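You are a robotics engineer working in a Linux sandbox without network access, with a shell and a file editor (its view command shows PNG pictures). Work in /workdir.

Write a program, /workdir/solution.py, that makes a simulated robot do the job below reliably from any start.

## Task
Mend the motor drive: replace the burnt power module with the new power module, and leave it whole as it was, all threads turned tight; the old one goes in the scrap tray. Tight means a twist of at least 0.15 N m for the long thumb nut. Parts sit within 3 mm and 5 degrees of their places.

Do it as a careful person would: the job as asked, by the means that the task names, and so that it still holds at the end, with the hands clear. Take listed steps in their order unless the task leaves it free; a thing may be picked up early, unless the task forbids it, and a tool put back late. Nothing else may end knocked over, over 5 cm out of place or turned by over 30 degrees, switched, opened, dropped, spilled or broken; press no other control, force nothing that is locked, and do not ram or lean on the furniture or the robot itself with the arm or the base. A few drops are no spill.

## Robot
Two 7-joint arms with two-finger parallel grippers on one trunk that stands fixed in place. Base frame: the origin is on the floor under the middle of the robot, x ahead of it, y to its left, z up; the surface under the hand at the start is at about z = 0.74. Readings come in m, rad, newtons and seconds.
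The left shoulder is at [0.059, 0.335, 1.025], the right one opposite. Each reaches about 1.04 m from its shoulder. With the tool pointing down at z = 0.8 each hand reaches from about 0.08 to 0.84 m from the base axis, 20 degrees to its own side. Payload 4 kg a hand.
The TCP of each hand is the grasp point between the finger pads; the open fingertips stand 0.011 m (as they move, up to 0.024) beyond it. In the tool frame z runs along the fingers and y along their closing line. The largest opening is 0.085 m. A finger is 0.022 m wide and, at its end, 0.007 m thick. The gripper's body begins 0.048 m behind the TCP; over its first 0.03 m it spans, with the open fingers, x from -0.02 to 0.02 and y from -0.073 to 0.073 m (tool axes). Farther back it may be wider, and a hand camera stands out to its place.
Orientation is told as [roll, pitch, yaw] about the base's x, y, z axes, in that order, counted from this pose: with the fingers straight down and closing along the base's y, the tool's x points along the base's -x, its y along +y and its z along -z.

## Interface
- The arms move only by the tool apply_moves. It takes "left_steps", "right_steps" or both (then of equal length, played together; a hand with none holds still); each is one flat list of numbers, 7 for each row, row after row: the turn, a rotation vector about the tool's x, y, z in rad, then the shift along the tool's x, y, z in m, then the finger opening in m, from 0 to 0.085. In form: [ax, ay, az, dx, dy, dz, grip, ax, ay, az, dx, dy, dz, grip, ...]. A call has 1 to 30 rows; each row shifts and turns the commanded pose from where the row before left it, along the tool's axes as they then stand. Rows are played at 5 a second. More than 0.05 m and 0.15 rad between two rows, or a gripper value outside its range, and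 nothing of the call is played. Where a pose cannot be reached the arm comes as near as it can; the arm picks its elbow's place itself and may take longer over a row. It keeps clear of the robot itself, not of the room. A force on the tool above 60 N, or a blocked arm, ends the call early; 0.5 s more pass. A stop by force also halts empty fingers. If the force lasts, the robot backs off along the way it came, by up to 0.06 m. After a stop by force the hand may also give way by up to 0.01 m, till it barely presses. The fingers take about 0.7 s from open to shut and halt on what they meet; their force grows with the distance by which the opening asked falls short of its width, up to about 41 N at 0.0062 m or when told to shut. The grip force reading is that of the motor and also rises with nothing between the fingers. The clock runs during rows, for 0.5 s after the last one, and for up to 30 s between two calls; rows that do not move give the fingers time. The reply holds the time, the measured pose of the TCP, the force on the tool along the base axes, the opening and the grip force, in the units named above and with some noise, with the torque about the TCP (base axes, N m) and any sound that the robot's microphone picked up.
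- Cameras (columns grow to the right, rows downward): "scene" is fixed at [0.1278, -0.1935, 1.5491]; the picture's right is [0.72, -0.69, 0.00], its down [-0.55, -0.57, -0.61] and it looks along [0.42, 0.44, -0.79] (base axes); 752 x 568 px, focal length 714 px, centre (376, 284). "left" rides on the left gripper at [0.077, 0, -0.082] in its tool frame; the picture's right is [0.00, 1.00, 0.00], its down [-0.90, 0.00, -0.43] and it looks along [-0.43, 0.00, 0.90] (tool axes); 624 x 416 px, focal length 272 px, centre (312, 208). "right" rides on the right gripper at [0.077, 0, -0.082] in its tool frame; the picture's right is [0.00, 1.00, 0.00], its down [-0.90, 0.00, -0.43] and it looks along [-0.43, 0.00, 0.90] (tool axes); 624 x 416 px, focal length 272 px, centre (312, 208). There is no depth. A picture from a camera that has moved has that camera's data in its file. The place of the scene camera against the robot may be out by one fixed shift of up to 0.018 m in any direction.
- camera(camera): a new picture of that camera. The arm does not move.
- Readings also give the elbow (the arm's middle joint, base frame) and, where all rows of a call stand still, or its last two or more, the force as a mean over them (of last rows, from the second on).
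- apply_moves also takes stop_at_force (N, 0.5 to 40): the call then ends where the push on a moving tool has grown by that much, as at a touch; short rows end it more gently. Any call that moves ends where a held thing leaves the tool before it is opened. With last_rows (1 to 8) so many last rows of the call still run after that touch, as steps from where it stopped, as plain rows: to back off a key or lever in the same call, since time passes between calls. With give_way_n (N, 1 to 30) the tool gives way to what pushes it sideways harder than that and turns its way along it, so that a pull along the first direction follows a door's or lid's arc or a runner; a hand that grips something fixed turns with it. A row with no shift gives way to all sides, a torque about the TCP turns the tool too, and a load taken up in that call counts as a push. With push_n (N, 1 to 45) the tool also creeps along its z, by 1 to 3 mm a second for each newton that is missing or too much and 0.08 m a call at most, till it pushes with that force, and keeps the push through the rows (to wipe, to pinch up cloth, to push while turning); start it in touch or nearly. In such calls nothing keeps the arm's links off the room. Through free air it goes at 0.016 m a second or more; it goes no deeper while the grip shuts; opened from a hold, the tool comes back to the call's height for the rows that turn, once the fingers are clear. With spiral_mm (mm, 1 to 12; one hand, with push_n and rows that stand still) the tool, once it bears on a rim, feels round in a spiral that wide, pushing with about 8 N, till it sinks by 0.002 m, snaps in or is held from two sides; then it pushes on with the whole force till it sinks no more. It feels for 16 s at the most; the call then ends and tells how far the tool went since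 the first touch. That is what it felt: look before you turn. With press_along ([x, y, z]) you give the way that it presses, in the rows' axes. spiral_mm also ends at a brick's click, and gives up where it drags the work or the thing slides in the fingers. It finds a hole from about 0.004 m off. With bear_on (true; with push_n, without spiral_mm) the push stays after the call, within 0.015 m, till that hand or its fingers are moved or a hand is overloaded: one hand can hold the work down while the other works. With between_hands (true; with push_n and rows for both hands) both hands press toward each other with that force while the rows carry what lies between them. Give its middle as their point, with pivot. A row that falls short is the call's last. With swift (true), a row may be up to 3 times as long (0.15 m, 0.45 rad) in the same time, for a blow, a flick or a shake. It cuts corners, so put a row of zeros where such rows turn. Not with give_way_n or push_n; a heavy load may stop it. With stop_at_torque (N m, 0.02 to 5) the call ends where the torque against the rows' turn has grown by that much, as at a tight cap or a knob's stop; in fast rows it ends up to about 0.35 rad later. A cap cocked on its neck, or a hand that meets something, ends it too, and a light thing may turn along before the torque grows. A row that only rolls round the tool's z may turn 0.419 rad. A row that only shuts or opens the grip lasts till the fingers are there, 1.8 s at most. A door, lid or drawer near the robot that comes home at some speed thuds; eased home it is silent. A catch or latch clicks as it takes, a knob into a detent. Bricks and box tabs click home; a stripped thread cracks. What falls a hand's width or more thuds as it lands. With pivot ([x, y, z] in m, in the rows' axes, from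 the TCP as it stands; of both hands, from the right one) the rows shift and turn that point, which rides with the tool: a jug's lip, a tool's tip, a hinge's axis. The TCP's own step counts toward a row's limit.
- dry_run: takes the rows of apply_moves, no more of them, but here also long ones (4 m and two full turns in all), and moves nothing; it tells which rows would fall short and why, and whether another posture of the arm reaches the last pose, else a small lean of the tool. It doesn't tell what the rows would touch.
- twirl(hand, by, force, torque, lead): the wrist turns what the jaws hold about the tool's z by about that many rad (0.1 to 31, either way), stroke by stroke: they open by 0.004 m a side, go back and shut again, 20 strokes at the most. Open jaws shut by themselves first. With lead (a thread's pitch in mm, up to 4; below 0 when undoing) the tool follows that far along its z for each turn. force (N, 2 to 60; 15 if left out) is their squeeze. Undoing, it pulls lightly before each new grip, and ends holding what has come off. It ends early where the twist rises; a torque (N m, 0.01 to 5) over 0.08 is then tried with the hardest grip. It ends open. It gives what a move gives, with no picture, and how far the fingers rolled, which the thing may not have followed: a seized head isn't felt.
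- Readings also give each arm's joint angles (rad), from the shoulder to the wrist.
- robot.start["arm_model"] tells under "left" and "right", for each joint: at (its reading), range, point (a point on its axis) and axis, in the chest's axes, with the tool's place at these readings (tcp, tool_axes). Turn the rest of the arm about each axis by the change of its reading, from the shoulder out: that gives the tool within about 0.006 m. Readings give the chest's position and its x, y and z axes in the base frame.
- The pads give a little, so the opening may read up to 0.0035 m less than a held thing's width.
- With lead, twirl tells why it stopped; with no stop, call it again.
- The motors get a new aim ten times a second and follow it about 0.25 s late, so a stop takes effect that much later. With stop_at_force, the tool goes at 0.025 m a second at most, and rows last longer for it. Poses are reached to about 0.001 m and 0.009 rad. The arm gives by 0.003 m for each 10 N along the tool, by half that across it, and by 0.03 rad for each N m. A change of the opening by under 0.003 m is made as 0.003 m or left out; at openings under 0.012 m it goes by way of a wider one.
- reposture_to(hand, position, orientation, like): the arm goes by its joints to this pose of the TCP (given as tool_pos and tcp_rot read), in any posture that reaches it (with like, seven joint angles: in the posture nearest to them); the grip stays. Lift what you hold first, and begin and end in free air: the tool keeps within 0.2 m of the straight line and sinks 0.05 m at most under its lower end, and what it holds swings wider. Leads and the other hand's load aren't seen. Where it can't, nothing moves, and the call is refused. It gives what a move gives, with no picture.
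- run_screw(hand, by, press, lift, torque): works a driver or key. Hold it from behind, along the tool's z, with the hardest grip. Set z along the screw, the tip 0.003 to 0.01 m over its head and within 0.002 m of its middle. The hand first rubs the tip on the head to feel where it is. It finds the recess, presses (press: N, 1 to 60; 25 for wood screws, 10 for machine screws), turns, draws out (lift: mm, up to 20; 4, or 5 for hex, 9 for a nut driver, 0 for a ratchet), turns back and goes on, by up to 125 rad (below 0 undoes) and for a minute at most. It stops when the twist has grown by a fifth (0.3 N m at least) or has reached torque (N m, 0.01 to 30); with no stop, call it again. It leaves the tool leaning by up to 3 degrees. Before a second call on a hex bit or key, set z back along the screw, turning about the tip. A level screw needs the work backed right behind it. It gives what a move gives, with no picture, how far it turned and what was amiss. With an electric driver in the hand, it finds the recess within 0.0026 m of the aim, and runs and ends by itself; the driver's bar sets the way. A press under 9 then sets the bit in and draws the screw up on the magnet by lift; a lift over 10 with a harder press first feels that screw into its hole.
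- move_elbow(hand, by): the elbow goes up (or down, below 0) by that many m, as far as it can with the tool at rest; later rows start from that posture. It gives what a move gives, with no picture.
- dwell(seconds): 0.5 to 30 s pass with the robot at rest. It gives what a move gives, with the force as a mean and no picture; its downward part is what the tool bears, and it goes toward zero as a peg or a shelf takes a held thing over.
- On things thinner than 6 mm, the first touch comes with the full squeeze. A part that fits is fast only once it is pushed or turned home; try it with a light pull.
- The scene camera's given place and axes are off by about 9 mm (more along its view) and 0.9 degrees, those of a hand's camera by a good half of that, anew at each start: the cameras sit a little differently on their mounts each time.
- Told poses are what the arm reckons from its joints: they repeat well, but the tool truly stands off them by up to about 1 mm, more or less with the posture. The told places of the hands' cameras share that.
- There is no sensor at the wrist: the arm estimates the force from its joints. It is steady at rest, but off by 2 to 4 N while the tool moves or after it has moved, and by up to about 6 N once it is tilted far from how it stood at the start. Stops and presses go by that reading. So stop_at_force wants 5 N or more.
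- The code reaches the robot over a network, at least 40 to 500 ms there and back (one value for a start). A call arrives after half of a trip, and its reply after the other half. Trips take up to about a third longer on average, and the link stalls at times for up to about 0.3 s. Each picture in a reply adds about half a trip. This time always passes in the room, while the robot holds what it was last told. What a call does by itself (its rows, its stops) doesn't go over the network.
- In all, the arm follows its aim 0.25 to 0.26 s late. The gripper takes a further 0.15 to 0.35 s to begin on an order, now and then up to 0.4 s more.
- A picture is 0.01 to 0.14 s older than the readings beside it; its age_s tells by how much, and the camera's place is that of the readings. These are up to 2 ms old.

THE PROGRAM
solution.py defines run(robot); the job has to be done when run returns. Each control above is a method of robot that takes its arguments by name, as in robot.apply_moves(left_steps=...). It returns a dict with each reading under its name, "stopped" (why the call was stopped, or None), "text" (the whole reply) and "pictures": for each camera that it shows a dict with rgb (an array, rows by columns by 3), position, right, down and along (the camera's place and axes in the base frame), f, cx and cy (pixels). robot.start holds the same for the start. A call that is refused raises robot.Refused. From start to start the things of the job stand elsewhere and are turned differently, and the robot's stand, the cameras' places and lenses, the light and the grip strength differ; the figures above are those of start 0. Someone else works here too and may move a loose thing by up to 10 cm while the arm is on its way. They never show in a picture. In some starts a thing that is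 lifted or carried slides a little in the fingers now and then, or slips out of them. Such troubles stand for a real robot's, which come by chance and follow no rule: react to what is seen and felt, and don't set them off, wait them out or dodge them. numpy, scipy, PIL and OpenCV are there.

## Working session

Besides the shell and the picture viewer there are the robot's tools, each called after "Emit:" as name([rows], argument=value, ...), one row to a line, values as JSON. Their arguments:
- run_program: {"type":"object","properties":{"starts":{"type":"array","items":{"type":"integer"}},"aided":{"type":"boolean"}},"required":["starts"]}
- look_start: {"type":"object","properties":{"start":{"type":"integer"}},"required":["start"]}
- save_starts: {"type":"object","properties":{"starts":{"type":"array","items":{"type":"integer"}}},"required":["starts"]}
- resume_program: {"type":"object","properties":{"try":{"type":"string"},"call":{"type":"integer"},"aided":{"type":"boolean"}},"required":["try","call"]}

Start 0 reads:
clock: 0.0
left_tool_pos: [0.4668, 0.279, 1.0471]
left_tcp_rot: [0.0, 0.0, 0.002]
left_wrist_force: [0.0, 0.0, 0.0]
left_torque: [0.0, 0.0, 0.0]
left_width: 0.0852
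left_gripper_force: 0.1
left_joint angles: [-0.25, 0.291, -0.499, 1.548, 0.143, 1.337, 2.876]
left_elbow: [0.1731, 0.365, 1.4291]
right_tool_pos: [0.5324, -0.108, 0.9984]
right_tcp_rot: [0.0, 0.0, 0.0]
right_wrist_force: [0.0, 0.0, 0.0]
right_torque: [0.0, 0.0, 0.0]
right_width: 0.0852
right_gripper_force: 0.0
right_joint angles: [0.134, 0.606, -0.552, 1.262, 0.311, 1.356, 2.471]
right_elbow: [0.2949, -0.3039, 1.373]
chest position: [0.0002, 0.0002, 1.0249]
chest axes: [[1.0, 0.0004, 0.0], [-0.0004, 1.0, 0.0], [0.0, 0.0, 1.0]]
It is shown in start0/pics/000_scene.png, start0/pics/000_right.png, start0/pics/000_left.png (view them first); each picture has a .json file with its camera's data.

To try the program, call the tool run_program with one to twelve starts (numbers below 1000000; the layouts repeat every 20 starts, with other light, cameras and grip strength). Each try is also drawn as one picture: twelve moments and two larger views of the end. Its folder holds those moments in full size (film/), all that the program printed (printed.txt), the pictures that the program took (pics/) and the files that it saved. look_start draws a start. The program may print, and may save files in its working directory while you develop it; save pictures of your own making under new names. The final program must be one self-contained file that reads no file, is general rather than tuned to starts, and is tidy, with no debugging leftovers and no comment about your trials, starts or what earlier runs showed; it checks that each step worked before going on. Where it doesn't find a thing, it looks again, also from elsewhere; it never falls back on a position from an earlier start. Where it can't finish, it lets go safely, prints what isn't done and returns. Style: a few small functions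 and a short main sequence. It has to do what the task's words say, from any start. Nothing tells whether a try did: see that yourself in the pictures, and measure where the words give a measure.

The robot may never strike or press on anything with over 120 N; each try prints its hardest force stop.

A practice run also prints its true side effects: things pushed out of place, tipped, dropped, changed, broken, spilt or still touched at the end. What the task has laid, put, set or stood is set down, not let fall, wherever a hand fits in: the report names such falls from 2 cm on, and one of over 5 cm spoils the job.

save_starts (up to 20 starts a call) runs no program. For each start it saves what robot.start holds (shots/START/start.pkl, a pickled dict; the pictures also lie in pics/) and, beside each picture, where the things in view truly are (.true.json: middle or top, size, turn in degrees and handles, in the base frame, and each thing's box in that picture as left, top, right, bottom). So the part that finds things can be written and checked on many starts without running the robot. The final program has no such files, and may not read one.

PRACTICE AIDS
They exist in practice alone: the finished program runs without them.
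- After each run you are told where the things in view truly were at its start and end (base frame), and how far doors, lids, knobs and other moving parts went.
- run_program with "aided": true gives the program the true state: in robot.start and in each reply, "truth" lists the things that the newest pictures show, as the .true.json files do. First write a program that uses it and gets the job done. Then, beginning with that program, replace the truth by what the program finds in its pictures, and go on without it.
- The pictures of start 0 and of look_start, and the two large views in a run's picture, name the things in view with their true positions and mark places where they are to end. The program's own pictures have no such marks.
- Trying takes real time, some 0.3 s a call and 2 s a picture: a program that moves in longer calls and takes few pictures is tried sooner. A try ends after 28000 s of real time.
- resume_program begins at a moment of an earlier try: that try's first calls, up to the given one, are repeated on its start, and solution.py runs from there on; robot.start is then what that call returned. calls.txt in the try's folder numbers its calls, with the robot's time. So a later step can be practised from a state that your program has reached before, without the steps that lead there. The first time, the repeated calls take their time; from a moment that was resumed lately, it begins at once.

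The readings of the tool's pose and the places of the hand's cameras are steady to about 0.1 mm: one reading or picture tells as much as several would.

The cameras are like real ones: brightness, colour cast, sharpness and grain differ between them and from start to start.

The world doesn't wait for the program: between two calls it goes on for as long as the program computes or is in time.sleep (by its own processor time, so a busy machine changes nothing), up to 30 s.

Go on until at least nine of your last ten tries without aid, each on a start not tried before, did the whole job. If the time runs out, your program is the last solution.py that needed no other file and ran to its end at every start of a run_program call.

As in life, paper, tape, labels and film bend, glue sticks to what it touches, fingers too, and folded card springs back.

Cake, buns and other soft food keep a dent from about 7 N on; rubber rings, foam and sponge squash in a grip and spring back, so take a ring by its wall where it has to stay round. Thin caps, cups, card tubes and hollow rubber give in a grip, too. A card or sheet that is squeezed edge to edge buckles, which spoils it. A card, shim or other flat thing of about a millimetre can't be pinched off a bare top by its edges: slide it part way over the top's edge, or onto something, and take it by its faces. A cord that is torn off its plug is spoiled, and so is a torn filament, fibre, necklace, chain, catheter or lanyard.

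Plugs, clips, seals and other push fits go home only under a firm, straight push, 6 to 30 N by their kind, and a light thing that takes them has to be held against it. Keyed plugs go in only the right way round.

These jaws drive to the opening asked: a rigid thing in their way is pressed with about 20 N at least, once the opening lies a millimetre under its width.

```bash
cd /workdir; ls -laR . | head -50; for f in start0/pics/*.json; do echo $f; cat $f; echo; done; nproc; free -g; python3 -c "import numpy, scipy, cv2, PIL; print(numpy.__version__, scipy.__version__, cv2.__version__, PIL.__version__)"; python3 --version; pip list 2>/dev/null
```

```text
.:
total 16
drwxr-xr-x  4 agent agent 4096 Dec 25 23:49 .
drwxr-xr-x 22 root  root  4096 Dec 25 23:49 ..
drwxr-xr-x  2 agent agent 4096 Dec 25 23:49 pics
drwxr-xr-x  3 agent agent 4096 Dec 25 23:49 start0

./pics:
total 8
drwxr-xr-x 2 agent agent 4096 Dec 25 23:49 .
drwxr-xr-x 4 agent agent 4096 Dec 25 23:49 ..

./start0:
total 12
drwxr-xr-x 3 agent agent 4096 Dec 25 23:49 .
drwxr-xr-x 4 agent agent 4096 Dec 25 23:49 ..
drwxr-xr-x 2 agent agent 4096 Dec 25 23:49 pics

./start0/pics:
total 1432
drwxr-xr-x 2 agent agent   4096 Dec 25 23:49 .
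drwxr-xr-x 3 agent agent   4096 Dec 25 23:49 ..
-rw-r--r-- 1 agent agent    193 Jan  1  1970 000_left.json
-rw-r--r-- 1 agent agent 420760 Jan  1  1970 000_left.png
-rw-r--r-- 1 agent agent    197 Jan  1  1970 000_right.json
-rw-r--r-- 1 agent agent 430018 Jan  1  1970 000_right.png
-rw-r--r-- 1 agent agent    197 Jan  1  1970 000_scene.json
-rw-r--r-- 1 agent agent 591451 Jan  1  1970 000_scene.png
start0/pics/000_left.json
{"position": [0.39, 0.279, 1.1288], "right": [-0.0003, 1.0, -0.001], "down": [0.9025, 0.0007, 0.4306], "along": [0.4306, -0.0007, -0.9025], "f": 272.1, "cx": 312.0, "cy": 208.0, "age_s": 0.023}
start0/pics/000_right.json
{"position": [0.4558, -0.1083, 1.0795], "right": [-0.0003, 1.0, -0.0012], "down": [0.9023, 0.0007, 0.4311], "along": [0.4311, -0.0009, -0.9023], "f": 272.1, "cx": 312.0, "cy": 208.0, "age_s": 0.04}
start0/pics/000_scene.json
{"position": [0.1278, -0.1935, 1.5491], "right": [0.7213, -0.6926, 0.0], "down": [-0.5492, -0.572, -0.6093], "along": [0.422, 0.4395, -0.7929], "f": 713.5, "cx": 376.0, "cy": 284.0, "age_s": 0.082}
2
               total        used        free      shared  buff/cache   available
Mem:               3           0           3           0           0           3
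Swap:              0           0           0
2.3.5 1.16.1 4.12.0 12.3.0
Python 3.13.15
```

View /workdir/start0/pics/000_scene.png

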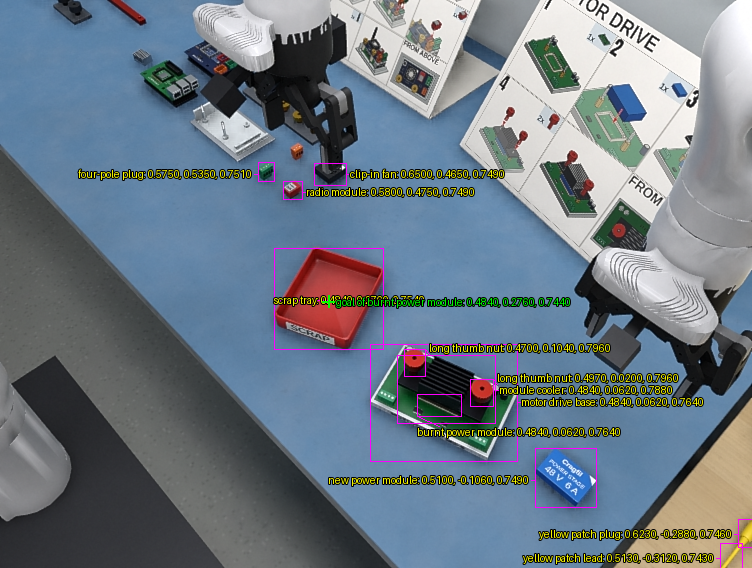

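View /workdir/start0/pics/000_right.png

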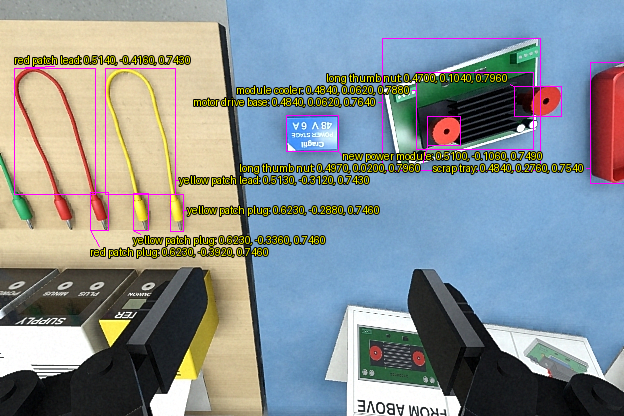

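View /workdir/start0/pics/000_left.png

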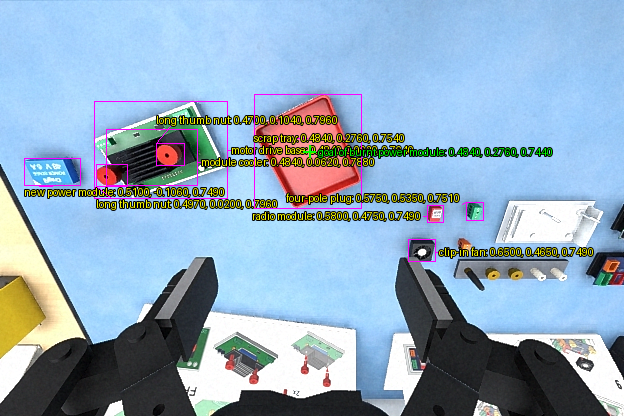

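Emit:
save_starts(starts=[0,1,2,3,4,5,6,7,8,9,10,11,12,13,14,15,16,17,18,19])

```text
shots/0: start.pkl, pics/000_scene.true.json, pics/000_right.true.json, pics/000_left.true.json
shots/1: start.pkl, pics/000_scene.true.json, pics/000_right.true.json, pics/000_left.true.json
shots/2: start.pkl, pics/000_scene.true.json, pics/000_right.true.json, pics/000_left.true.json
shots/3: start.pkl, pics/000_scene.true.json, pics/000_right.true.json, pics/000_left.true.json
shots/4: start.pkl, pics/000_scene.true.json, pics/000_right.true.json, pics/000_left.true.json
shots/5: start.pkl, pics/000_scene.true.json, pics/000_right.true.json, pics/000_left.true.json
shots/6: start.pkl, pics/000_scene.true.json, pics/000_right.true.json, pics/000_left.true.json
shots/7: start.pkl, pics/000_scene.true.json, pics/000_right.true.json, pics/000_left.true.json
shots/8: start.pkl, pics/000_scene.true.json, pics/000_right.true.json, pics/000_left.true.json
shots/9: start.pkl, pics/000_scene.true.json, pics/000_right.true.json, pics/000_left.true.json
shots/10: start.pkl, pics/000_scene.true.json, pics/000_right.true.json, pics/000_left.true.json
shots/11: start.pkl, pics/000_scene.true.json, pics/000_right.true.json, pics/000_left.true.json
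shots/12: start.pkl, pics/000_scene.true.json, pics/000_right.true.json, pics/000_left.true.json
shots/13: start.pkl, pics/000_scene.true.json, pics/000_right.true.json, pics/000_left.true.json
shots/14: start.pkl, pics/000_scene.true.json, pics/000_right.true.json, pics/000_left.true.json
shots/15: start.pkl, pics/000_scene.true.json, pics/000_right.true.json, pics/000_left.true.json
shots/16: start.pkl, pics/000_scene.true.json, pics/000_right.true.json, pics/000_left.true.json
shots/17: start.pkl, pics/000_scene.true.json, pics/000_right.true.json, pics/000_left.true.json
shots/18: start.pkl, pics/000_scene.true.json, pics/000_right.true.json, pics/000_left.true.json
shots/19: start.pkl, pics/000_scene.true.json, pics/000_right.true.json, pics/000_left.true.json
```

```bash
cd /workdir; ls shots/0 shots/0/pics; cat shots/0/pics/000_scene.true.json; echo; python3 -c "
import pickle
s=pickle.load(open('shots/0/start.pkl','rb'))
for k,v in s.items():
    if k=='pictures':
        for c,p in v.items(): print(c,{a:(b.shape if hasattr(b,'shape') and a=='rgb' else b) for a,b in p.items()})
    else: print(k,repr(v))
"
```

```text
shots/0:
pics
start.pkl

shots/0/pics:
000_left.json
000_left.png
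000_left.true.json
000_right.json
000_right.png
000_right.true.json
000_scene.json
000_scene.png
000_scene.true.json
{"time_s": 0.0, "things": [{"name": "motor drive base", "centre": [0.484, 0.062, 0.764], "size": [0.16, 0.096, 0.048], "yaw": -72.0, "tilt": 0, "foot_top_z": [0.74, 0.788], "box": [370, 344, 517, 461]}, {"name": "new power module", "centre": [0.51, -0.106, 0.749], "size": [0.058, 0.037, 0.019], "yaw": -88.0, "tilt": 0, "foot_top_z": [0.74, 0.759], "box": [535, 448, 596, 507]}, {"name": "module cooler", "centre": [0.484, 0.062, 0.788], "size": [0.112, 0.044, 0.028], "yaw": -72.0, "tilt": 0, "foot_top_z": [0.773, 0.802], "box": [397, 355, 495, 423]}, {"name": "long thumb nut", "centre": [0.47, 0.104, 0.796], "size": [0.025, 0.025, 0.034], "yaw": -72.0, "tilt": 0, "foot_top_z": [0.779, 0.813], "box": [404, 349, 425, 376]}, {"name": "long thumb nut", "centre": [0.497, 0.02, 0.796], "size": [0.025, 0.025, 0.034], "yaw": -72.0, "tilt": 0, "foot_top_z": [0.779, 0.813], "box": [470, 379, 493, 406]}, {"name": "burnt power module", "centre": [0.484, 0.062, 0.764], "size": [0.058, 0.037, 0.019], "yaw": -72.0, "tilt": 0, "foot_top_z": [0.755, 0.774], "box": [417, 394, 461, 416]}, {"name": "scrap", "top": [0.484, 0.276, 0.744], "size": [0.104, 0.124], "yaw": -66.0}, {"name": "scrap tray", "centre": [0.484, 0.276, 0.754], "size": [0.11, 0.13, 0.028], "yaw": -66.0, "tilt": 0, "foot_top_z": [0.74, 0.768], "box": [274, 248, 383, 349]}, {"name": "yellow patch plug", "centre": [0.623, -0.288, 0.746], "size": [0.012, 0.012, 0.046], "yaw": -90.0, "tilt": 90, "foot_top_z": [0.74, 0.752], "box": [738, 519, 752, 547]}, {"name": "yellow patch lead", "centre": [0.513, -0.312, 0.743], "corners": [[0.454, -0.295, 0.742], [0.457, -0.333, 0.742], [0.592, -0.336, 0.746], [0.592, -0.288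, 0.746]], "top_z": 0.746, "box": [720, 543, 742, 568]}, {"name": "yellow patch plug", "centre": [0.623, -0.336, 0.746], "size": [0.012, 0.012, 0.046], "yaw": -90.0, "tilt": 90, "foot_top_z": [0.74, 0.752]}, {"name": "radio module", "centre": [0.58, 0.475, 0.749], "size": [0.016, 0.024, 0.019], "yaw": -90.0, "tilt": 0, "foot_top_z": [0.74, 0.759], "box": [283, 181, 302, 199]}, {"name": "red patch plug", "centre": [0.623, -0.392, 0.746], "size": [0.012, 0.012, 0.046], "yaw": -90.0, "tilt": 90, "foot_top_z": [0.74, 0.752]}, {"name": "clip-in fan", "centre": [0.65, 0.465, 0.749], "size": [0.036, 0.036, 0.019], "yaw": -90.0, "tilt": 0, "foot_top_z": [0.74, 0.759], "box": [314, 163, 346, 185]}, {"name": "red patch lead", "centre": [0.514, -0.416, 0.743], "corners": [[0.454, -0.398, 0.742], [0.457, -0.435, 0.742], [0.592, -0.44, 0.746], [0.592, -0.392, 0.746]], "top_z": 0.746}, {"name": "four-pole plug", "centre": [0.575, 0.535, 0.751], "size": [0.012, 0.022, 0.022], "yaw": -90.0, "tilt": 0, "foot_top_z": [0.74, 0.762], "box": [258, 162, 274, 181]}]}
stopped None
text 'clock: 0.0\nleft_tool_pos: [0.4668, 0.279, 1.0471]\nleft_tcp_rot: [0.0, 0.0, 0.002]\nleft_wrist_force: [0.0, 0.0, 0.0]\nleft_torque: [0.0, 0.0, 0.0]\nleft_width: 0.0852\nleft_gripper_force: 0.1\nleft_joint angles: [-0.25, 0.291, -0.499, 1.548, 0.143, 1.337, 2.876]\nleft_elbow: [0.1731, 0.365, 1.4291]\nright_tool_pos: [0.5324, -0.108, 0.9984]\nright_tcp_rot: [0.0, 0.0, 0.0]\nright_wrist_force: [0.0, 0.0, 0.0]\nright_torque: [0.0, 0.0, 0.0]\nright_width: 0.0852\nright_gripper_force: 0.0\nright_joint angles: [0.134, 0.606, -0.552, 1.262, 0.311, 1.356, 2.471]\nright_elbow: [0.2949, -0.3039, 1.373]\nchest position: [0.0002, 0.0002, 1.0249]\nchest axes: [[1.0, 0.0004, 0.0], [-0.0004, 1.0, 0.0], [0.0, 0.0, 1.0]]'
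clock 0.0
left_tool_pos [0.4668, 0.279, 1.0471]
left_tcp_rot [0.0, 0.0, 0.002]
left_wrist_force [0.0, 0.0, 0.0]
left_torque [0.0, 0.0, 0.0]
left_width 0.0852
left_gripper_force 0.1
left_joint angles [-0.25, 0.291, -0.499, 1.548, 0.143, 1.337, 2.876]
left_elbow [0.1731, 0.365, 1.4291]
right_tool_pos [0.5324, -0.108, 0.9984]
right_tcp_rot [0.0, 0.0, 0.0]
right_wrist_force [0.0, 0.0, 0.0]
right_torque [0.0, 0.0, 0.0]
right_width 0.0852
right_gripper_force 0.0
right_joint angles [0.134, 0.606, -0.552, 1.262, 0.311, 1.356, 2.471]
right_elbow [0.2949, -0.3039, 1.373]
chest position [0.0002, 0.0002, 1.0249]
chest axes [[1.0, 0.0004, 0.0], [-0.0004, 1.0, 0.0], [0.0, 0.0, 1.0]]
scene {'position': array([ 0.1278, -0.1935,  1.5491]), 'right': array([ 0.7213, -0.6926,  0.    ]), 'down': array([-0.5492, -0.572 , -0.6093]), 'along': array([ 0.422 ,  0.4395, -0.7929]), 'f': 713.5, 'cx': 376.0, 'cy': 284.0, 'age_s': 0.082, 'rgb': (568, 752, 3)}
right {'position': array([ 0.4558, -0.1083,  1.0795]), 'right': array([-3.0e-04,  1.0e+00, -1.2e-03]), 'down': array([9.023e-01, 7.000e-04, 4.311e-01]), 'along': array([ 4.311e-01, -9.000e-04, -9.023e-01]), 'f': 272.1, 'cx': 312.0, 'cy': 208.0, 'age_s': 0.04, 'rgb': (416, 624, 3)}
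left {'position': array([0.39  , 0.279 , 1.1288]), 'right': array([-3.e-04,  1.e+00, -1.e-03]), 'down': array([9.025e-01, 7.000e-04, 4.306e-01]), 'along': array([ 4.306e-01, -7.000e-04, -9.025e-01]), 'f': 272.1, 'cx': 312.0, 'cy': 208.0, 'age_s': 0.023, 'rgb': (416, 624, 3)}
arm_model {'left': {'at': [-0.24976, 0.29217, -0.49986, 1.54811, 0.14277, 1.33745, 2.87578], 'range': [[-3.05433, 3.05433], [-2.19911, 2.19911], [-3.05433, 3.05433], [0.03491, 2.53073], [-3.05433, 3.05433], [-2.04204, 2.04204], [-3.05433, 3.05433]], 'point': [[0.06, 0.33, -0.1284], [0.0587, 0.3352, 0.0], [0.1158, 0.3564, 0.2015], [0.173, 0.3652, 0.4038], [0.3673, 0.3059, 0.3566], [0.4667, 0.2787, 0.3321], [0.4668, 0.2786, 0.1647]], 'axis': [[0.0, 0.0, -1.0], [-0.2472, 0.969, 0.0], [0.279, 0.0712, 0.9576], [0.2278, 0.9639, -0.138], [0.939, -0.2549, -0.2309], [0.2621, 0.965, 0.0005], [0.0004, 0.0004, -1.0]], 'slides': [False, False, False, False, False, False, False], 'tcp': [0.4668, 0.2787, 0.0226], 'tool_axes': [[-1.0, -0.0006, -0.0004], [-0.0006, 1.0, 0.0004], [0.0004, 0.0004, -1.0]]}, 'right': {'at': [0.13509, 0.60528, -0.551, 1.26205, 0.31015, 1.35664, 2.47104], 'range': [[-3.05433, 3.05433], [-2.19911, 2.19911], [-3.05433, 3.05433], [0.03491, 2.53073], [-3.05433, 3.05433], [-2.04204, 2.04204], [-3.05433, 3.05433]], 'point': [[0.06, -0.33, -0.1284], [0.0607, -0.3353, 0.0], [0.1802, -0.3255, 0.173], [0.2954, -0.3044, 0.3479], [0.4515, -0.1727, 0.3056], [0.5325, -0.1082, 0.2831], [0.5325, -0.1081, 0.1157]], 'axis': [[0.0, 0.0, 1.0], [-0.1348, 0.9909, 0.0], [-0.5639, -0.0767, -0.8223], [-0.5414, 0.7862, 0.2979], [-0.7655, -0.6075, 0.2121], [-0.6217, 0.7833, -0.0004], [-0.0007, 0.0, 1.0]], 'slides': [False, False, False, False, False, False, False], 'tcp': [0.5326, -0.1081, -0.0264], 'tool_axes': [[-1.0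, -0.0004, -0.0007], [-0.0004, 1.0, 0.0], [0.0007, 0.0, -1.0]]}}
```

```bash
cd /workdir; mkdir -p tmp; python3 -c "
import pickle, numpy as np
from PIL import Image
for g in range(0,20,4):
    ims=[pickle.load(open(f'shots/{i}/start.pkl','rb'))['pictures']['scene']['rgb'] for i in range(g,g+4)]
    m=np.vstack([np.hstack(ims[:2]),np.hstack(ims[2:])])
    Image.fromarray(m).save(f'tmp/scene_{g}.png')
"
```

```text
(no output)
```

View /workdir/tmp/scene_0.png

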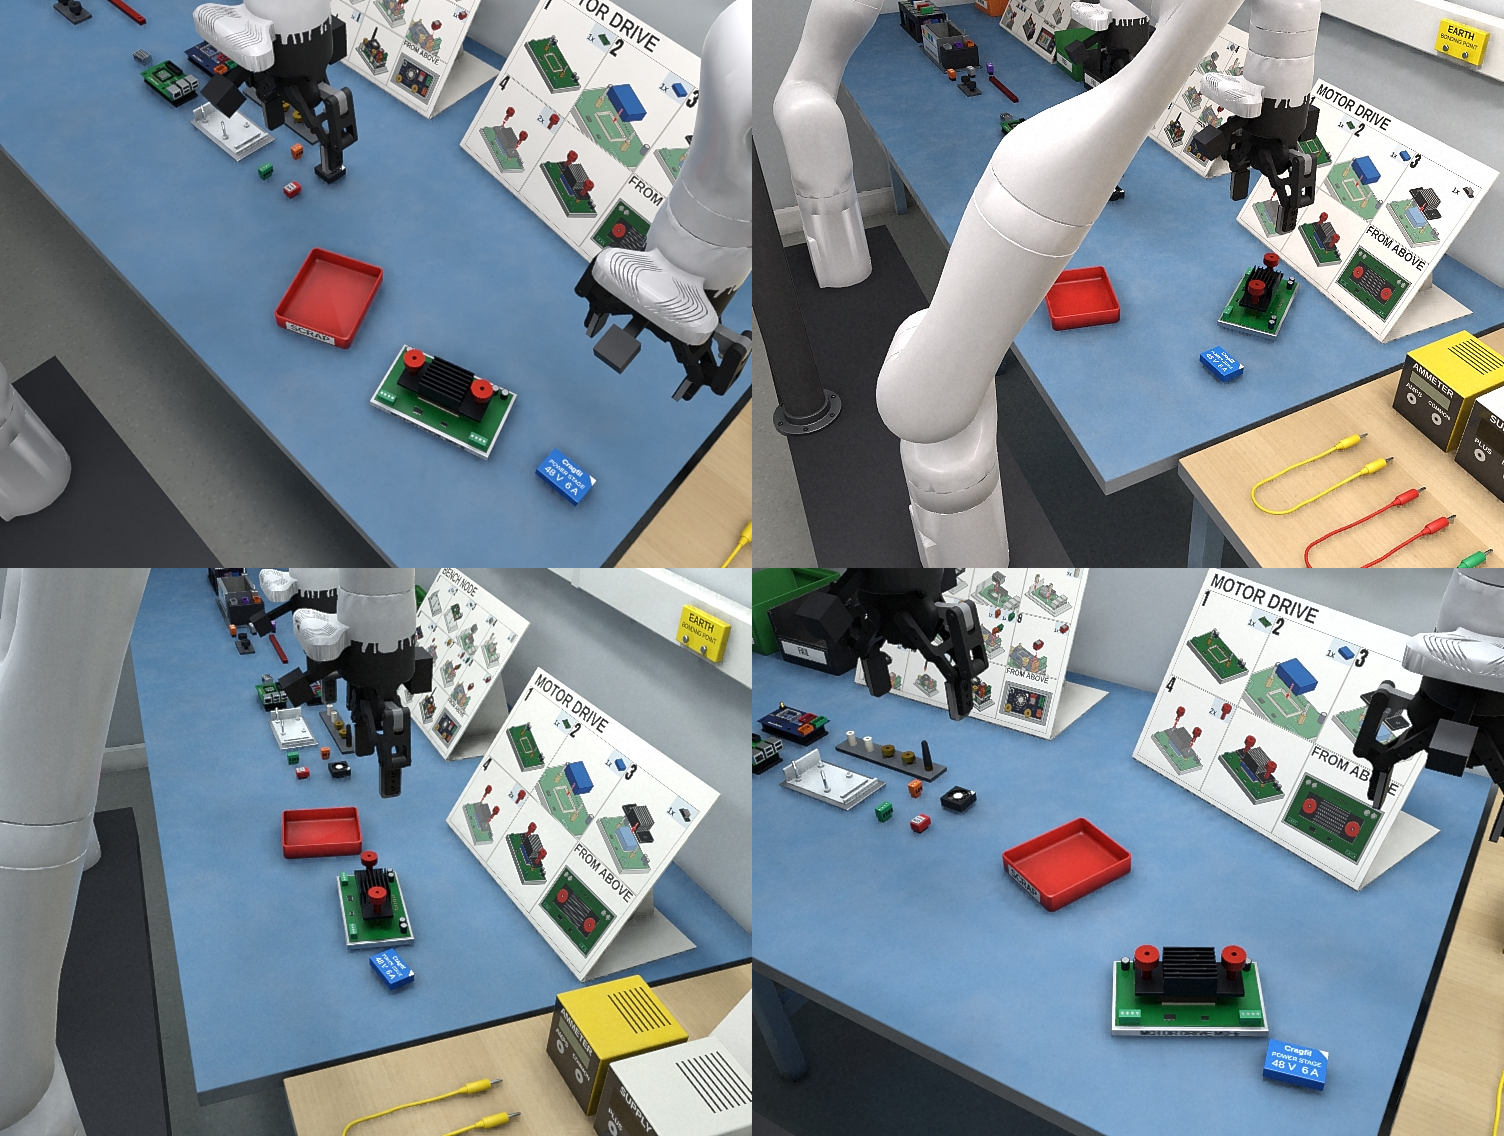

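```bash
cd /workdir; python3 -c "
import json,pickle
for i in range(20):
    t=json.load(open(f'shots/{i}/pics/000_scene.true.json'))['things']
    s=pickle.load(open(f'shots/{i}/start.pkl','rb'))
    print(i,'L',s['left_tool_pos'],'R',s['right_tool_pos'],'chest',s['chest position'], 'cam', s['pictures']['scene']['position'], s['pictures']['scene']['rgb'].shape, s['pictures']['right']['rgb'].shape, s['pictures']['right']['f'])
    print('    ',' | '.join(f\"{x['name'][:8]} {x['centre']} {x['yaw']}\" for x in t if x['name'] in ('motor drive base','new power module','scrap tray')))
"
```

```text
0 L [0.4668, 0.279, 1.0471] R [0.5324, -0.108, 0.9984] chest [0.0002, 0.0002, 1.0249] cam [ 0.1278 -0.1935  1.5491] (568, 752, 3) (416, 624, 3) 272.1
     motor dr [0.484, 0.062, 0.764] -72.0 | new powe [0.51, -0.106, 0.749] -88.0 | scrap tr [0.484, 0.276, 0.754] -66.0
1 L [0.5178, 0.1663, 1.0214] R [0.485, -0.2451, 1.0477] chest [0.0, -0.0001, 1.0248] cam [-0.0465 -0.8978  1.4974] (568, 752, 3) (416, 624, 3) 272.1
     motor dr [0.643, -0.081, 0.764] -142.0 | new powe [0.498, -0.183, 0.749] -85.0 | scrap tr [0.383, 0.062, 0.754] 166.0
2 L [0.4759, 0.2627, 1.0222] R [0.4465, -0.1093, 1.0868] chest [-0.0001, 0.0002, 1.0249] cam [ 0.2281 -0.8167  1.5095] (568, 752, 3) (416, 624, 3) 272.1
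     motor dr [0.492, 0.054, 0.764] -99.0 | new powe [0.477, -0.08, 0.749] -78.0 | scrap tr [0.465, 0.264, 0.754] -102.0
3 L [0.4293, 0.334, 1.0607] R [0.5329, -0.108, 1.0215] chest [-0.0002, 0.0001, 1.0248] cam [-0.0454 -0.1442  1.392 ] (568, 752, 3) (416, 624, 3) 272.1
     motor dr [0.478, 0.075, 0.764] -62.0 | new powe [0.449, -0.055, 0.749] -78.0 | scrap tr [0.602, 0.302, 0.754] -112.0
4 L [0.5076, 0.192, 0.983] R [0.4946, -0.2249, 1.0544] chest [0.0002, 0.0001, 1.0247] cam [ 0.1157 -0.4212  1.4534] (568, 752, 3) (416, 624, 3) 272.1
     motor dr [0.444, -0.043, 0.764] -132.0 | new powe [0.438, -0.188, 0.749] -99.0 | scrap tr [0.442, 0.196, 0.754] -82.0
5 L [0.4981, 0.2174, 1.0364] R [0.4898, -0.2365, 0.9837] chest [0.0001, -0.0001, 1.0248] cam [ 0.5303 -0.6357  1.3691] (568, 752, 3) (416, 624, 3) 272.1
     motor dr [0.61, -0.017, 0.764] -113.0 | new powe [0.481, -0.153, 0.749] -103.0 | scrap tr [0.557, 0.231, 0.754] -88.0
6 L [0.5133, 0.1787, 0.9888] R [0.4247, -0.1759, 1.0644] chest [-0.0001, -0.0, 1.0249] cam [0.4532 0.6251 1.4359] (568, 752, 3) (416, 624, 3) 272.1
     motor dr [0.414, -0.033, 0.764] -42.0 | new powe [0.454, -0.172, 0.749] -65.0 | scrap tr [0.503, 0.17, 0.754] -79.0
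7 L [0.5584, 0.3476, 1.0276] R [0.528, -0.1295, 1.0295] chest [0.0001, -0.0002, 1.0248] cam [0.0417 0.8619 1.5752] (568, 752, 3) (416, 624, 3) 272.1
     motor dr [0.516, 0.028, 0.764] -41.0 | new powe [0.631, -0.123, 0.749] -66.0 | scrap tr [0.536, 0.252, 0.754] -86.0
8 L [0.4502, 0.095, 1.0821] R [0.4772, -0.2616, 1.0773] chest [0.0001, 0.0001, 1.0248] cam [ 0.5605 -0.6276  1.4884] (568, 752, 3) (416, 624, 3) 272.1
     motor dr [0.6, -0.106, 0.764] -141.0 | new powe [0.487, -0.253, 0.749] -100.0 | scrap tr [0.454, 0.112, 0.754] -57.0
9 L [0.5142, 0.2591, 0.997] R [0.4436, -0.1218, 1.0573] chest [0.0001, -0.0001, 1.0249] cam [-0.1535 -0.3914  1.7565] (568, 752, 3) (416, 624, 3) 272.1
     motor dr [0.612, 0.071, 0.764] -122.0 | new powe [0.486, -0.085, 0.749] -84.0 | scrap tr [0.424, 0.088, 0.754] -101.0
10 L [0.4901, 0.3555, 1.0643] R [0.53, -0.1201, 0.9977] chest [-0.0001, 0.0, 1.0249] cam [ 0.1563 -0.2762  1.4653] (568, 752, 3) (416, 624, 3) 272.1
     motor dr [0.479, 0.161, 0.764] -96.0 | new powe [0.522, -0.096, 0.749] -86.0 | scrap tr [0.632, 0.168, 0.754] -97.0
11 L [0.4723, 0.2688, 1.006] R [0.4227, -0.1807, 1.079] chest [-0.0001, -0.0001, 1.0249] cam [ 0.0502 -0.2976  1.5622] (568, 752, 3) (416, 624, 3) 272.1
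     motor dr [0.399, 0.015, 0.764] -95.0 | new powe [0.503, -0.195, 0.749] -80.0 | scrap tr [0.438, 0.229, 0.754] -119.0
12 L [0.4531, 0.2982, 1.0723] R [0.5245, -0.1407, 1.023] chest [-0.0002, -0.0001, 1.0248] cam [0.3502 0.7038 1.3432] (568, 752, 3) (416, 624, 3) 272.1
     motor dr [0.501, 0.122, 0.764] -103.0 | new powe [0.56, -0.036, 0.749] -76.0 | scrap tr [0.699, 0.251, 0.754] -69.0
13 L [0.444, 0.1206, 1.085] R [0.4587, -0.2909, 1.0455] chest [0.0, 0.0001, 1.0247] cam [-0.0274 -0.4814  1.4759] (568, 752, 3) (416, 624, 3) 272.1
     motor dr [0.539, -0.026, 0.764] -88.0 | new powe [0.457, -0.189, 0.749] -89.0 | scrap tr [0.356, 0.033, 0.754] 97.0
14 L [0.4786, 0.2578, 1.017] R [0.5192, -0.1596, 0.9937] chest [-0.0001, 0.0003, 1.0248] cam [0.4278 0.0237 1.7243] (568, 752, 3) (416, 624, 3) 272.1
     motor dr [0.49, 0.097, 0.764] -57.0 | new powe [0.595, -0.154, 0.749] -85.0 | scrap tr [0.724, 0.209, 0.754] -79.0
15 L [0.4638, 0.2831, 1.03] R [0.4398, -0.1339, 1.0835] chest [0.0002, -0.0001, 1.0248] cam [ 0.3698 -0.4195  1.4384] (568, 752, 3) (416, 624, 3) 272.1
     motor dr [0.662, 0.056, 0.764] -119.0 | new powe [0.584, -0.067, 0.749] -98.0 | scrap tr [0.539, 0.284, 0.754] -80.0
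16 L [0.4493, 0.0967, 1.0472] R [0.4567, -0.2946, 1.0291] chest [0.0, 0.0, 1.025] cam [ 0.3259 -0.645   1.3791] (568, 752, 3) (416, 624, 3) 272.1
     motor dr [0.46, -0.097, 0.764] -59.0 | new powe [0.547, -0.293, 0.749] -85.0 | scrap tr [0.483, 0.1, 0.754] -95.0
17 L [0.466, 0.28, 1.0136] R [0.5084, -0.1916, 1.0504] chest [0.0001, 0.0001, 1.0249] cam [ 0.339  -0.5182  1.4335] (568, 752, 3) (416, 624, 3) 272.1
     motor dr [0.458, 0.035, 0.764] -115.0 | new powe [0.518, -0.112, 0.749] -57.0 | scrap tr [0.559, 0.248, 0.754] -66.0
18 L [0.4903, 0.2329, 0.9827] R [0.5065, -0.1986, 0.9952] chest [0.0, -0.0002, 1.025] cam [-0.0415  0.8996  1.4619] (568, 752, 3) (416, 624, 3) 272.1
     motor dr [0.586, -0.013, 0.764] -154.0 | new powe [0.399, -0.155, 0.749] -100.0 | scrap tr [0.576, 0.16, 0.754] -96.0
19 L [0.5054, 0.2003, 0.9807] R [0.4812, -0.2528, 1.0738] chest [0.0001, -0.0001, 1.0246] cam [ 0.1227 -0.039   1.686 ] (568, 752, 3) (416, 624, 3) 272.1
     motor dr [0.353, -0.021, 0.764] -114.0 | new powe [0.336, -0.197, 0.749] -103.0 | scrap tr [0.591, 0.028, 0.754] -100.0
```

```bash
cd /workdir; python3 -c "
import pickle, numpy as np, cv2
from PIL import Image
for cam in ['scene','right']:
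    ims=[pickle.load(open(f'shots/{i}/start.pkl','rb'))['pictures'][cam]['rgb'] for i in range(20)]
    sz=(400,302) if cam=='scene' else (400,267)
    ims=[cv2.resize(i,sz,interpolation=cv2.INTER_AREA) for i in ims]
    m=np.vstack([np.hstack(ims[k:k+4]) for k in range(0,20,4)])
    Image.fromarray(m).save(f'tmp/all_{cam}.png')
"
```

```text
(no output)
```

View /workdir/tmp/all_scene.png

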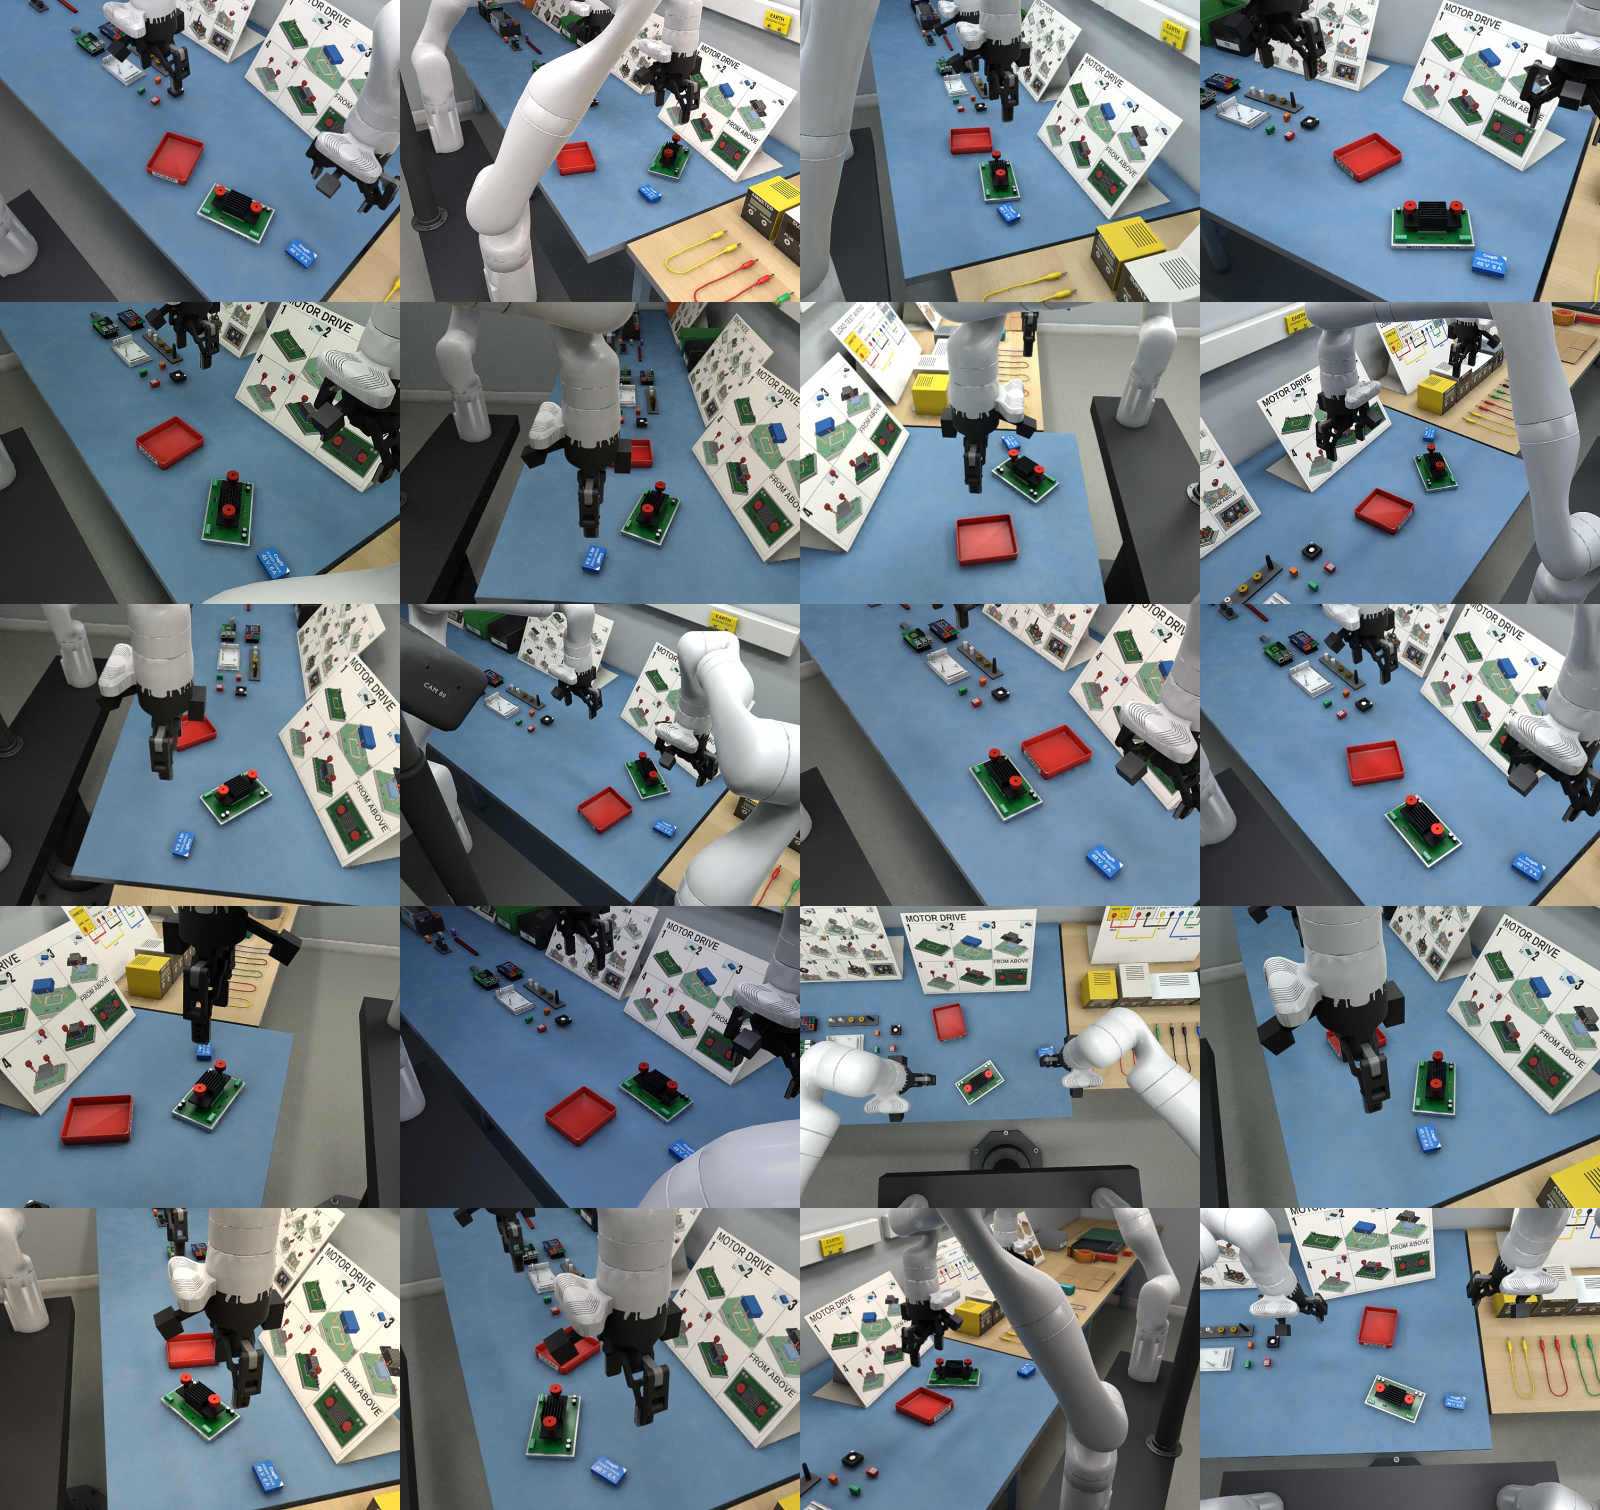

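View /workdir/tmp/all_right.png

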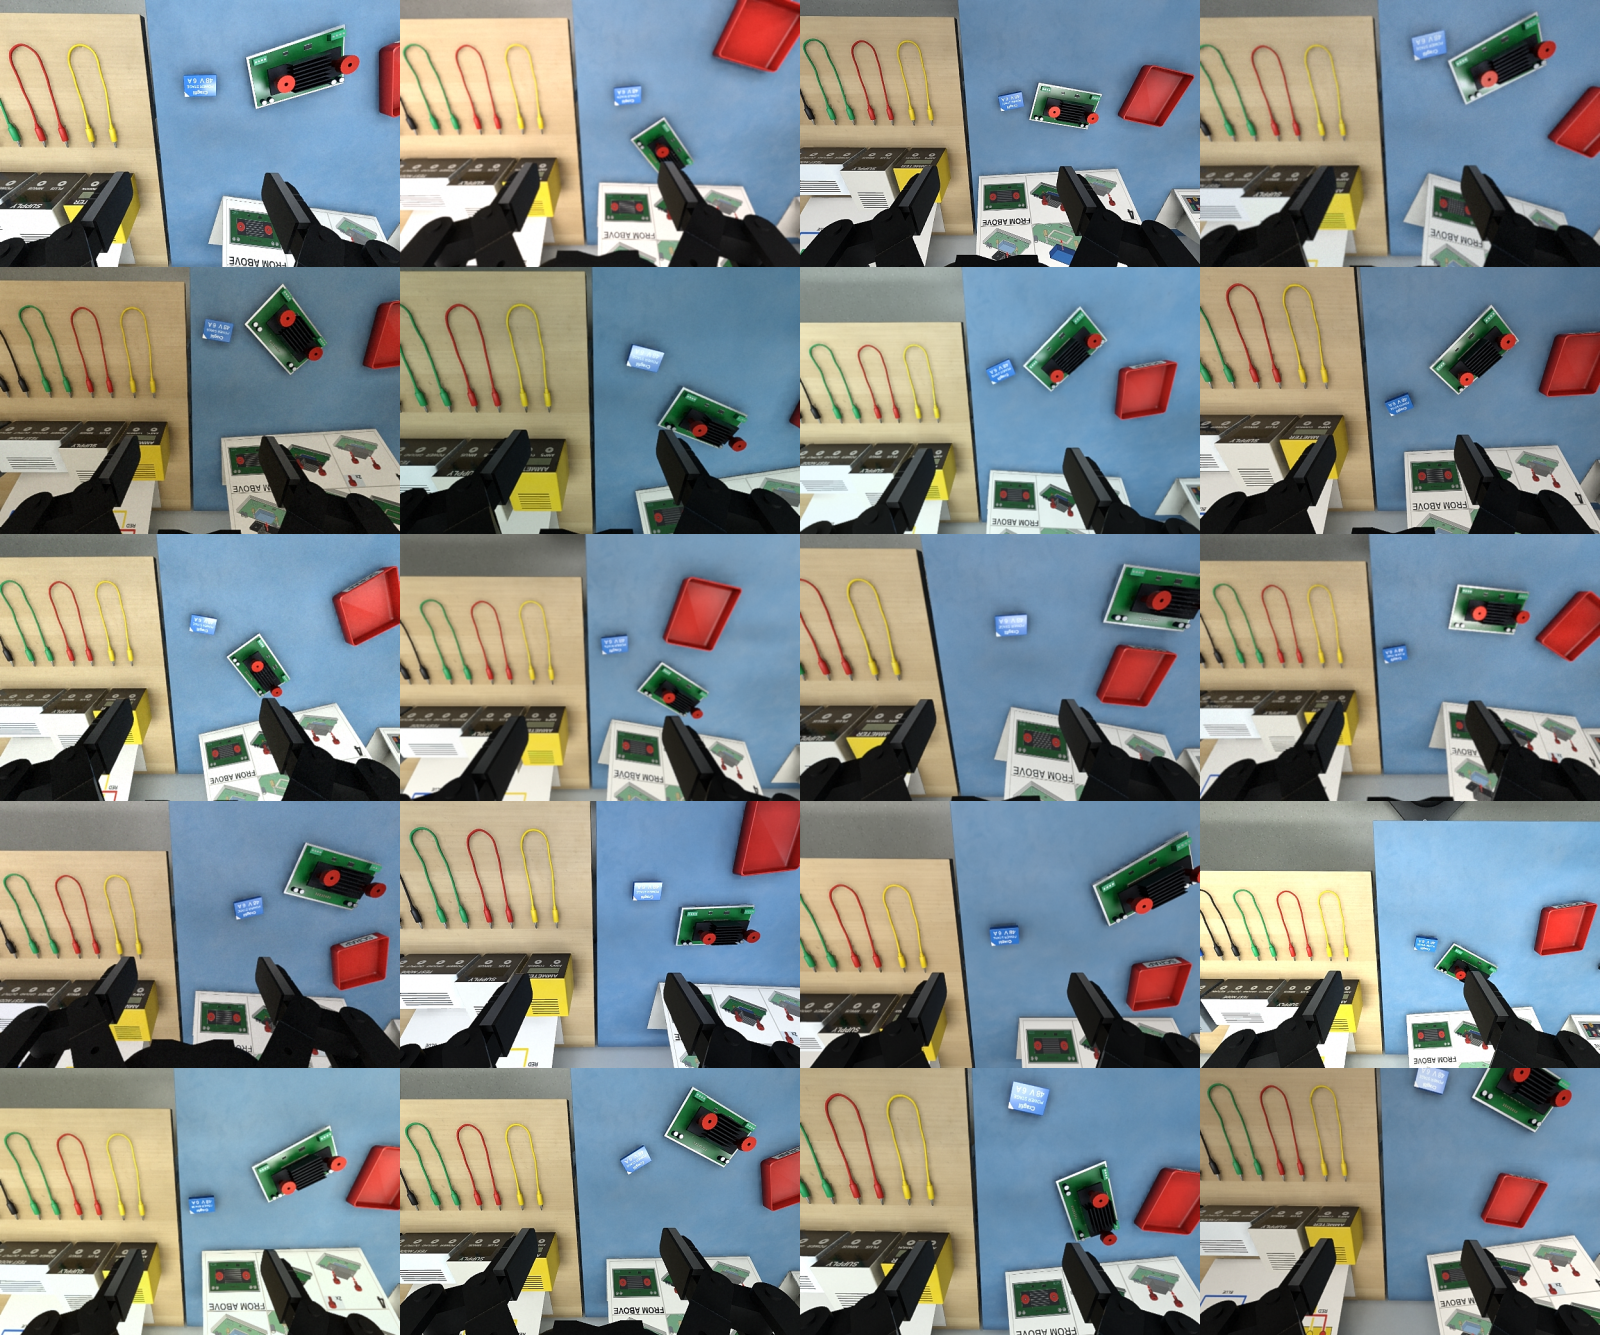

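```bash
cd /workdir; mkdir -p dev; cat > dev/base.py <<'EOF'
import numpy as np, cv2, pickle
from scipy.spatial.transform import Rotation as Rot
DOWN = np.diag([-1.0, 1.0, -1.0])
def down(yaw, pitch=0.0, roll=0.0):
    return Rot.from_euler('z', yaw).as_matrix() @ Rot.from_euler('xy', [roll, pitch]).as_matrix() @ DOWN
class Arm:
    def __init__(s, robot, side):
        s.robot, s.side = robot, side
        s.take(robot.start); s.grip = min(0.085, s.width)
    def take(s, r):
        s.r = r
        s.p = np.array(r[s.side + '_tool_pos'])
        s.R = Rot.from_euler('xyz', r[s.side + '_tcp_rot']).as_matrix() @ DOWN
        s.width = r[s.side + '_width']; s.F = np.array(r[s.side + '_wrist_force'])
        s.q = r[s.side + '_joint angles']
        return r
    def rows(s, p, R, grip, step=0.04, turn=0.14, p0=None, R0=None):
        p0 = s.p if p0 is None else p0; R0 = s.R if R0 is None else R0
        w = Rot.from_matrix(R0.T @ R).as_rotvec()
        n = int(max(1, np.ceil(np.linalg.norm(p - p0) / step), np.ceil(np.linalg.norm(w) / turn)))
        out = []
        for i in range(n):
            Ri = R0 @ Rot.from_rotvec(w * i / n).as_matrix()
            out.append([*(w / n), *(Ri.T @ (p - p0) / n), grip])
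        return out
    def play(s, rows, **kw):
        for i in range(0, len(rows), 30):
            r = s.take(s.robot.apply_moves(**{s.side + '_steps': [float(x) for row in rows[i:i+30] for x in row]}, **kw))
            if r['stopped']: break
        return r
    def go(s, p=None, R=None, grip=None, step=0.04, still=0, **kw):
        p = s.p if p is None else np.array(p, float); R = s.R if R is None else R
        if grip is not None: s.grip = grip
        return s.play(s.rows(p, R, s.grip, step) + [[0]*6 + [s.grip]] * still, **kw)
    def show(s, tag=''):
        r = s.r
        print(f"{tag} t={r['clock']} p={r[s.side+'_tool_pos']} rot={r[s.side+'_tcp_rot']} F={r[s.side+'_wrist_force']} T={r[s.side+'_torque']} w={s.width} gf={r[s.side+'_gripper_force']} q={s.q} stop={r['stopped']} pics={list(r.get('pictures',{}))}")
        extra = [l for l in r['text'].split('\n') if not l.startswith(('left_','right_','clock','chest'))]
        if extra: print('     >>', ' / '.join(extra))
def thing(r, name):
    return [t for t in r['truth'] if t['name'] == name]
EOF
cat dev/base.py > solution.py; cat >> solution.py <<'EOF'
def run(robot):
    print(type(robot.start['truth']))
    A = Arm(robot, 'right'); L = Arm(robot, 'left')
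    b = thing(robot.start, 'motor drive base')[0]; m = thing(robot.start, 'new power module')[0]
    c = np.array(b['centre']); yaw = np.radians(b['yaw'] + 90)
    L.go([0.4, 0.45, 1.05]); L.show('left away')
    def view(target, R, dist, tag):
        cam = np.array([0.077, 0, -0.082]); al = np.array([-0.43, 0, 0.903])
        p = np.array(target) - R @ (cam + al * dist)
        A.go(p, R, still=2); A.show(tag); print('   aim', p.round(4))
        r = robot.camera(camera='right'); print(list(r.keys()) if tag=='sheet' else '')
    view([0.85, 0.1, 0.85], down(0, -0.4), 0.27, 'sheet')
    view(c, down(yaw, 0.44), 0.2, 'top')
    view(c, down(yaw, 0), 0.19, 'front')
    view(c, down(yaw, -0.4), 0.2, 'front low')
    A.go(A.p + [0, 0, 0.05])
    view(c, down(yaw + np.pi / 2, 0), 0.21, 'end')
    view(c, down(yaw + np.pi / 2, -0.4), 0.22, 'end low')
    A.go(A.p + [0, 0, 0.08])
    view(m['centre'], down(0, 0), 0.15, 'mod')
    view(m['centre'], down(0, -0.4), 0.15, 'mod low')
EOF
```

```text
(no output)
```

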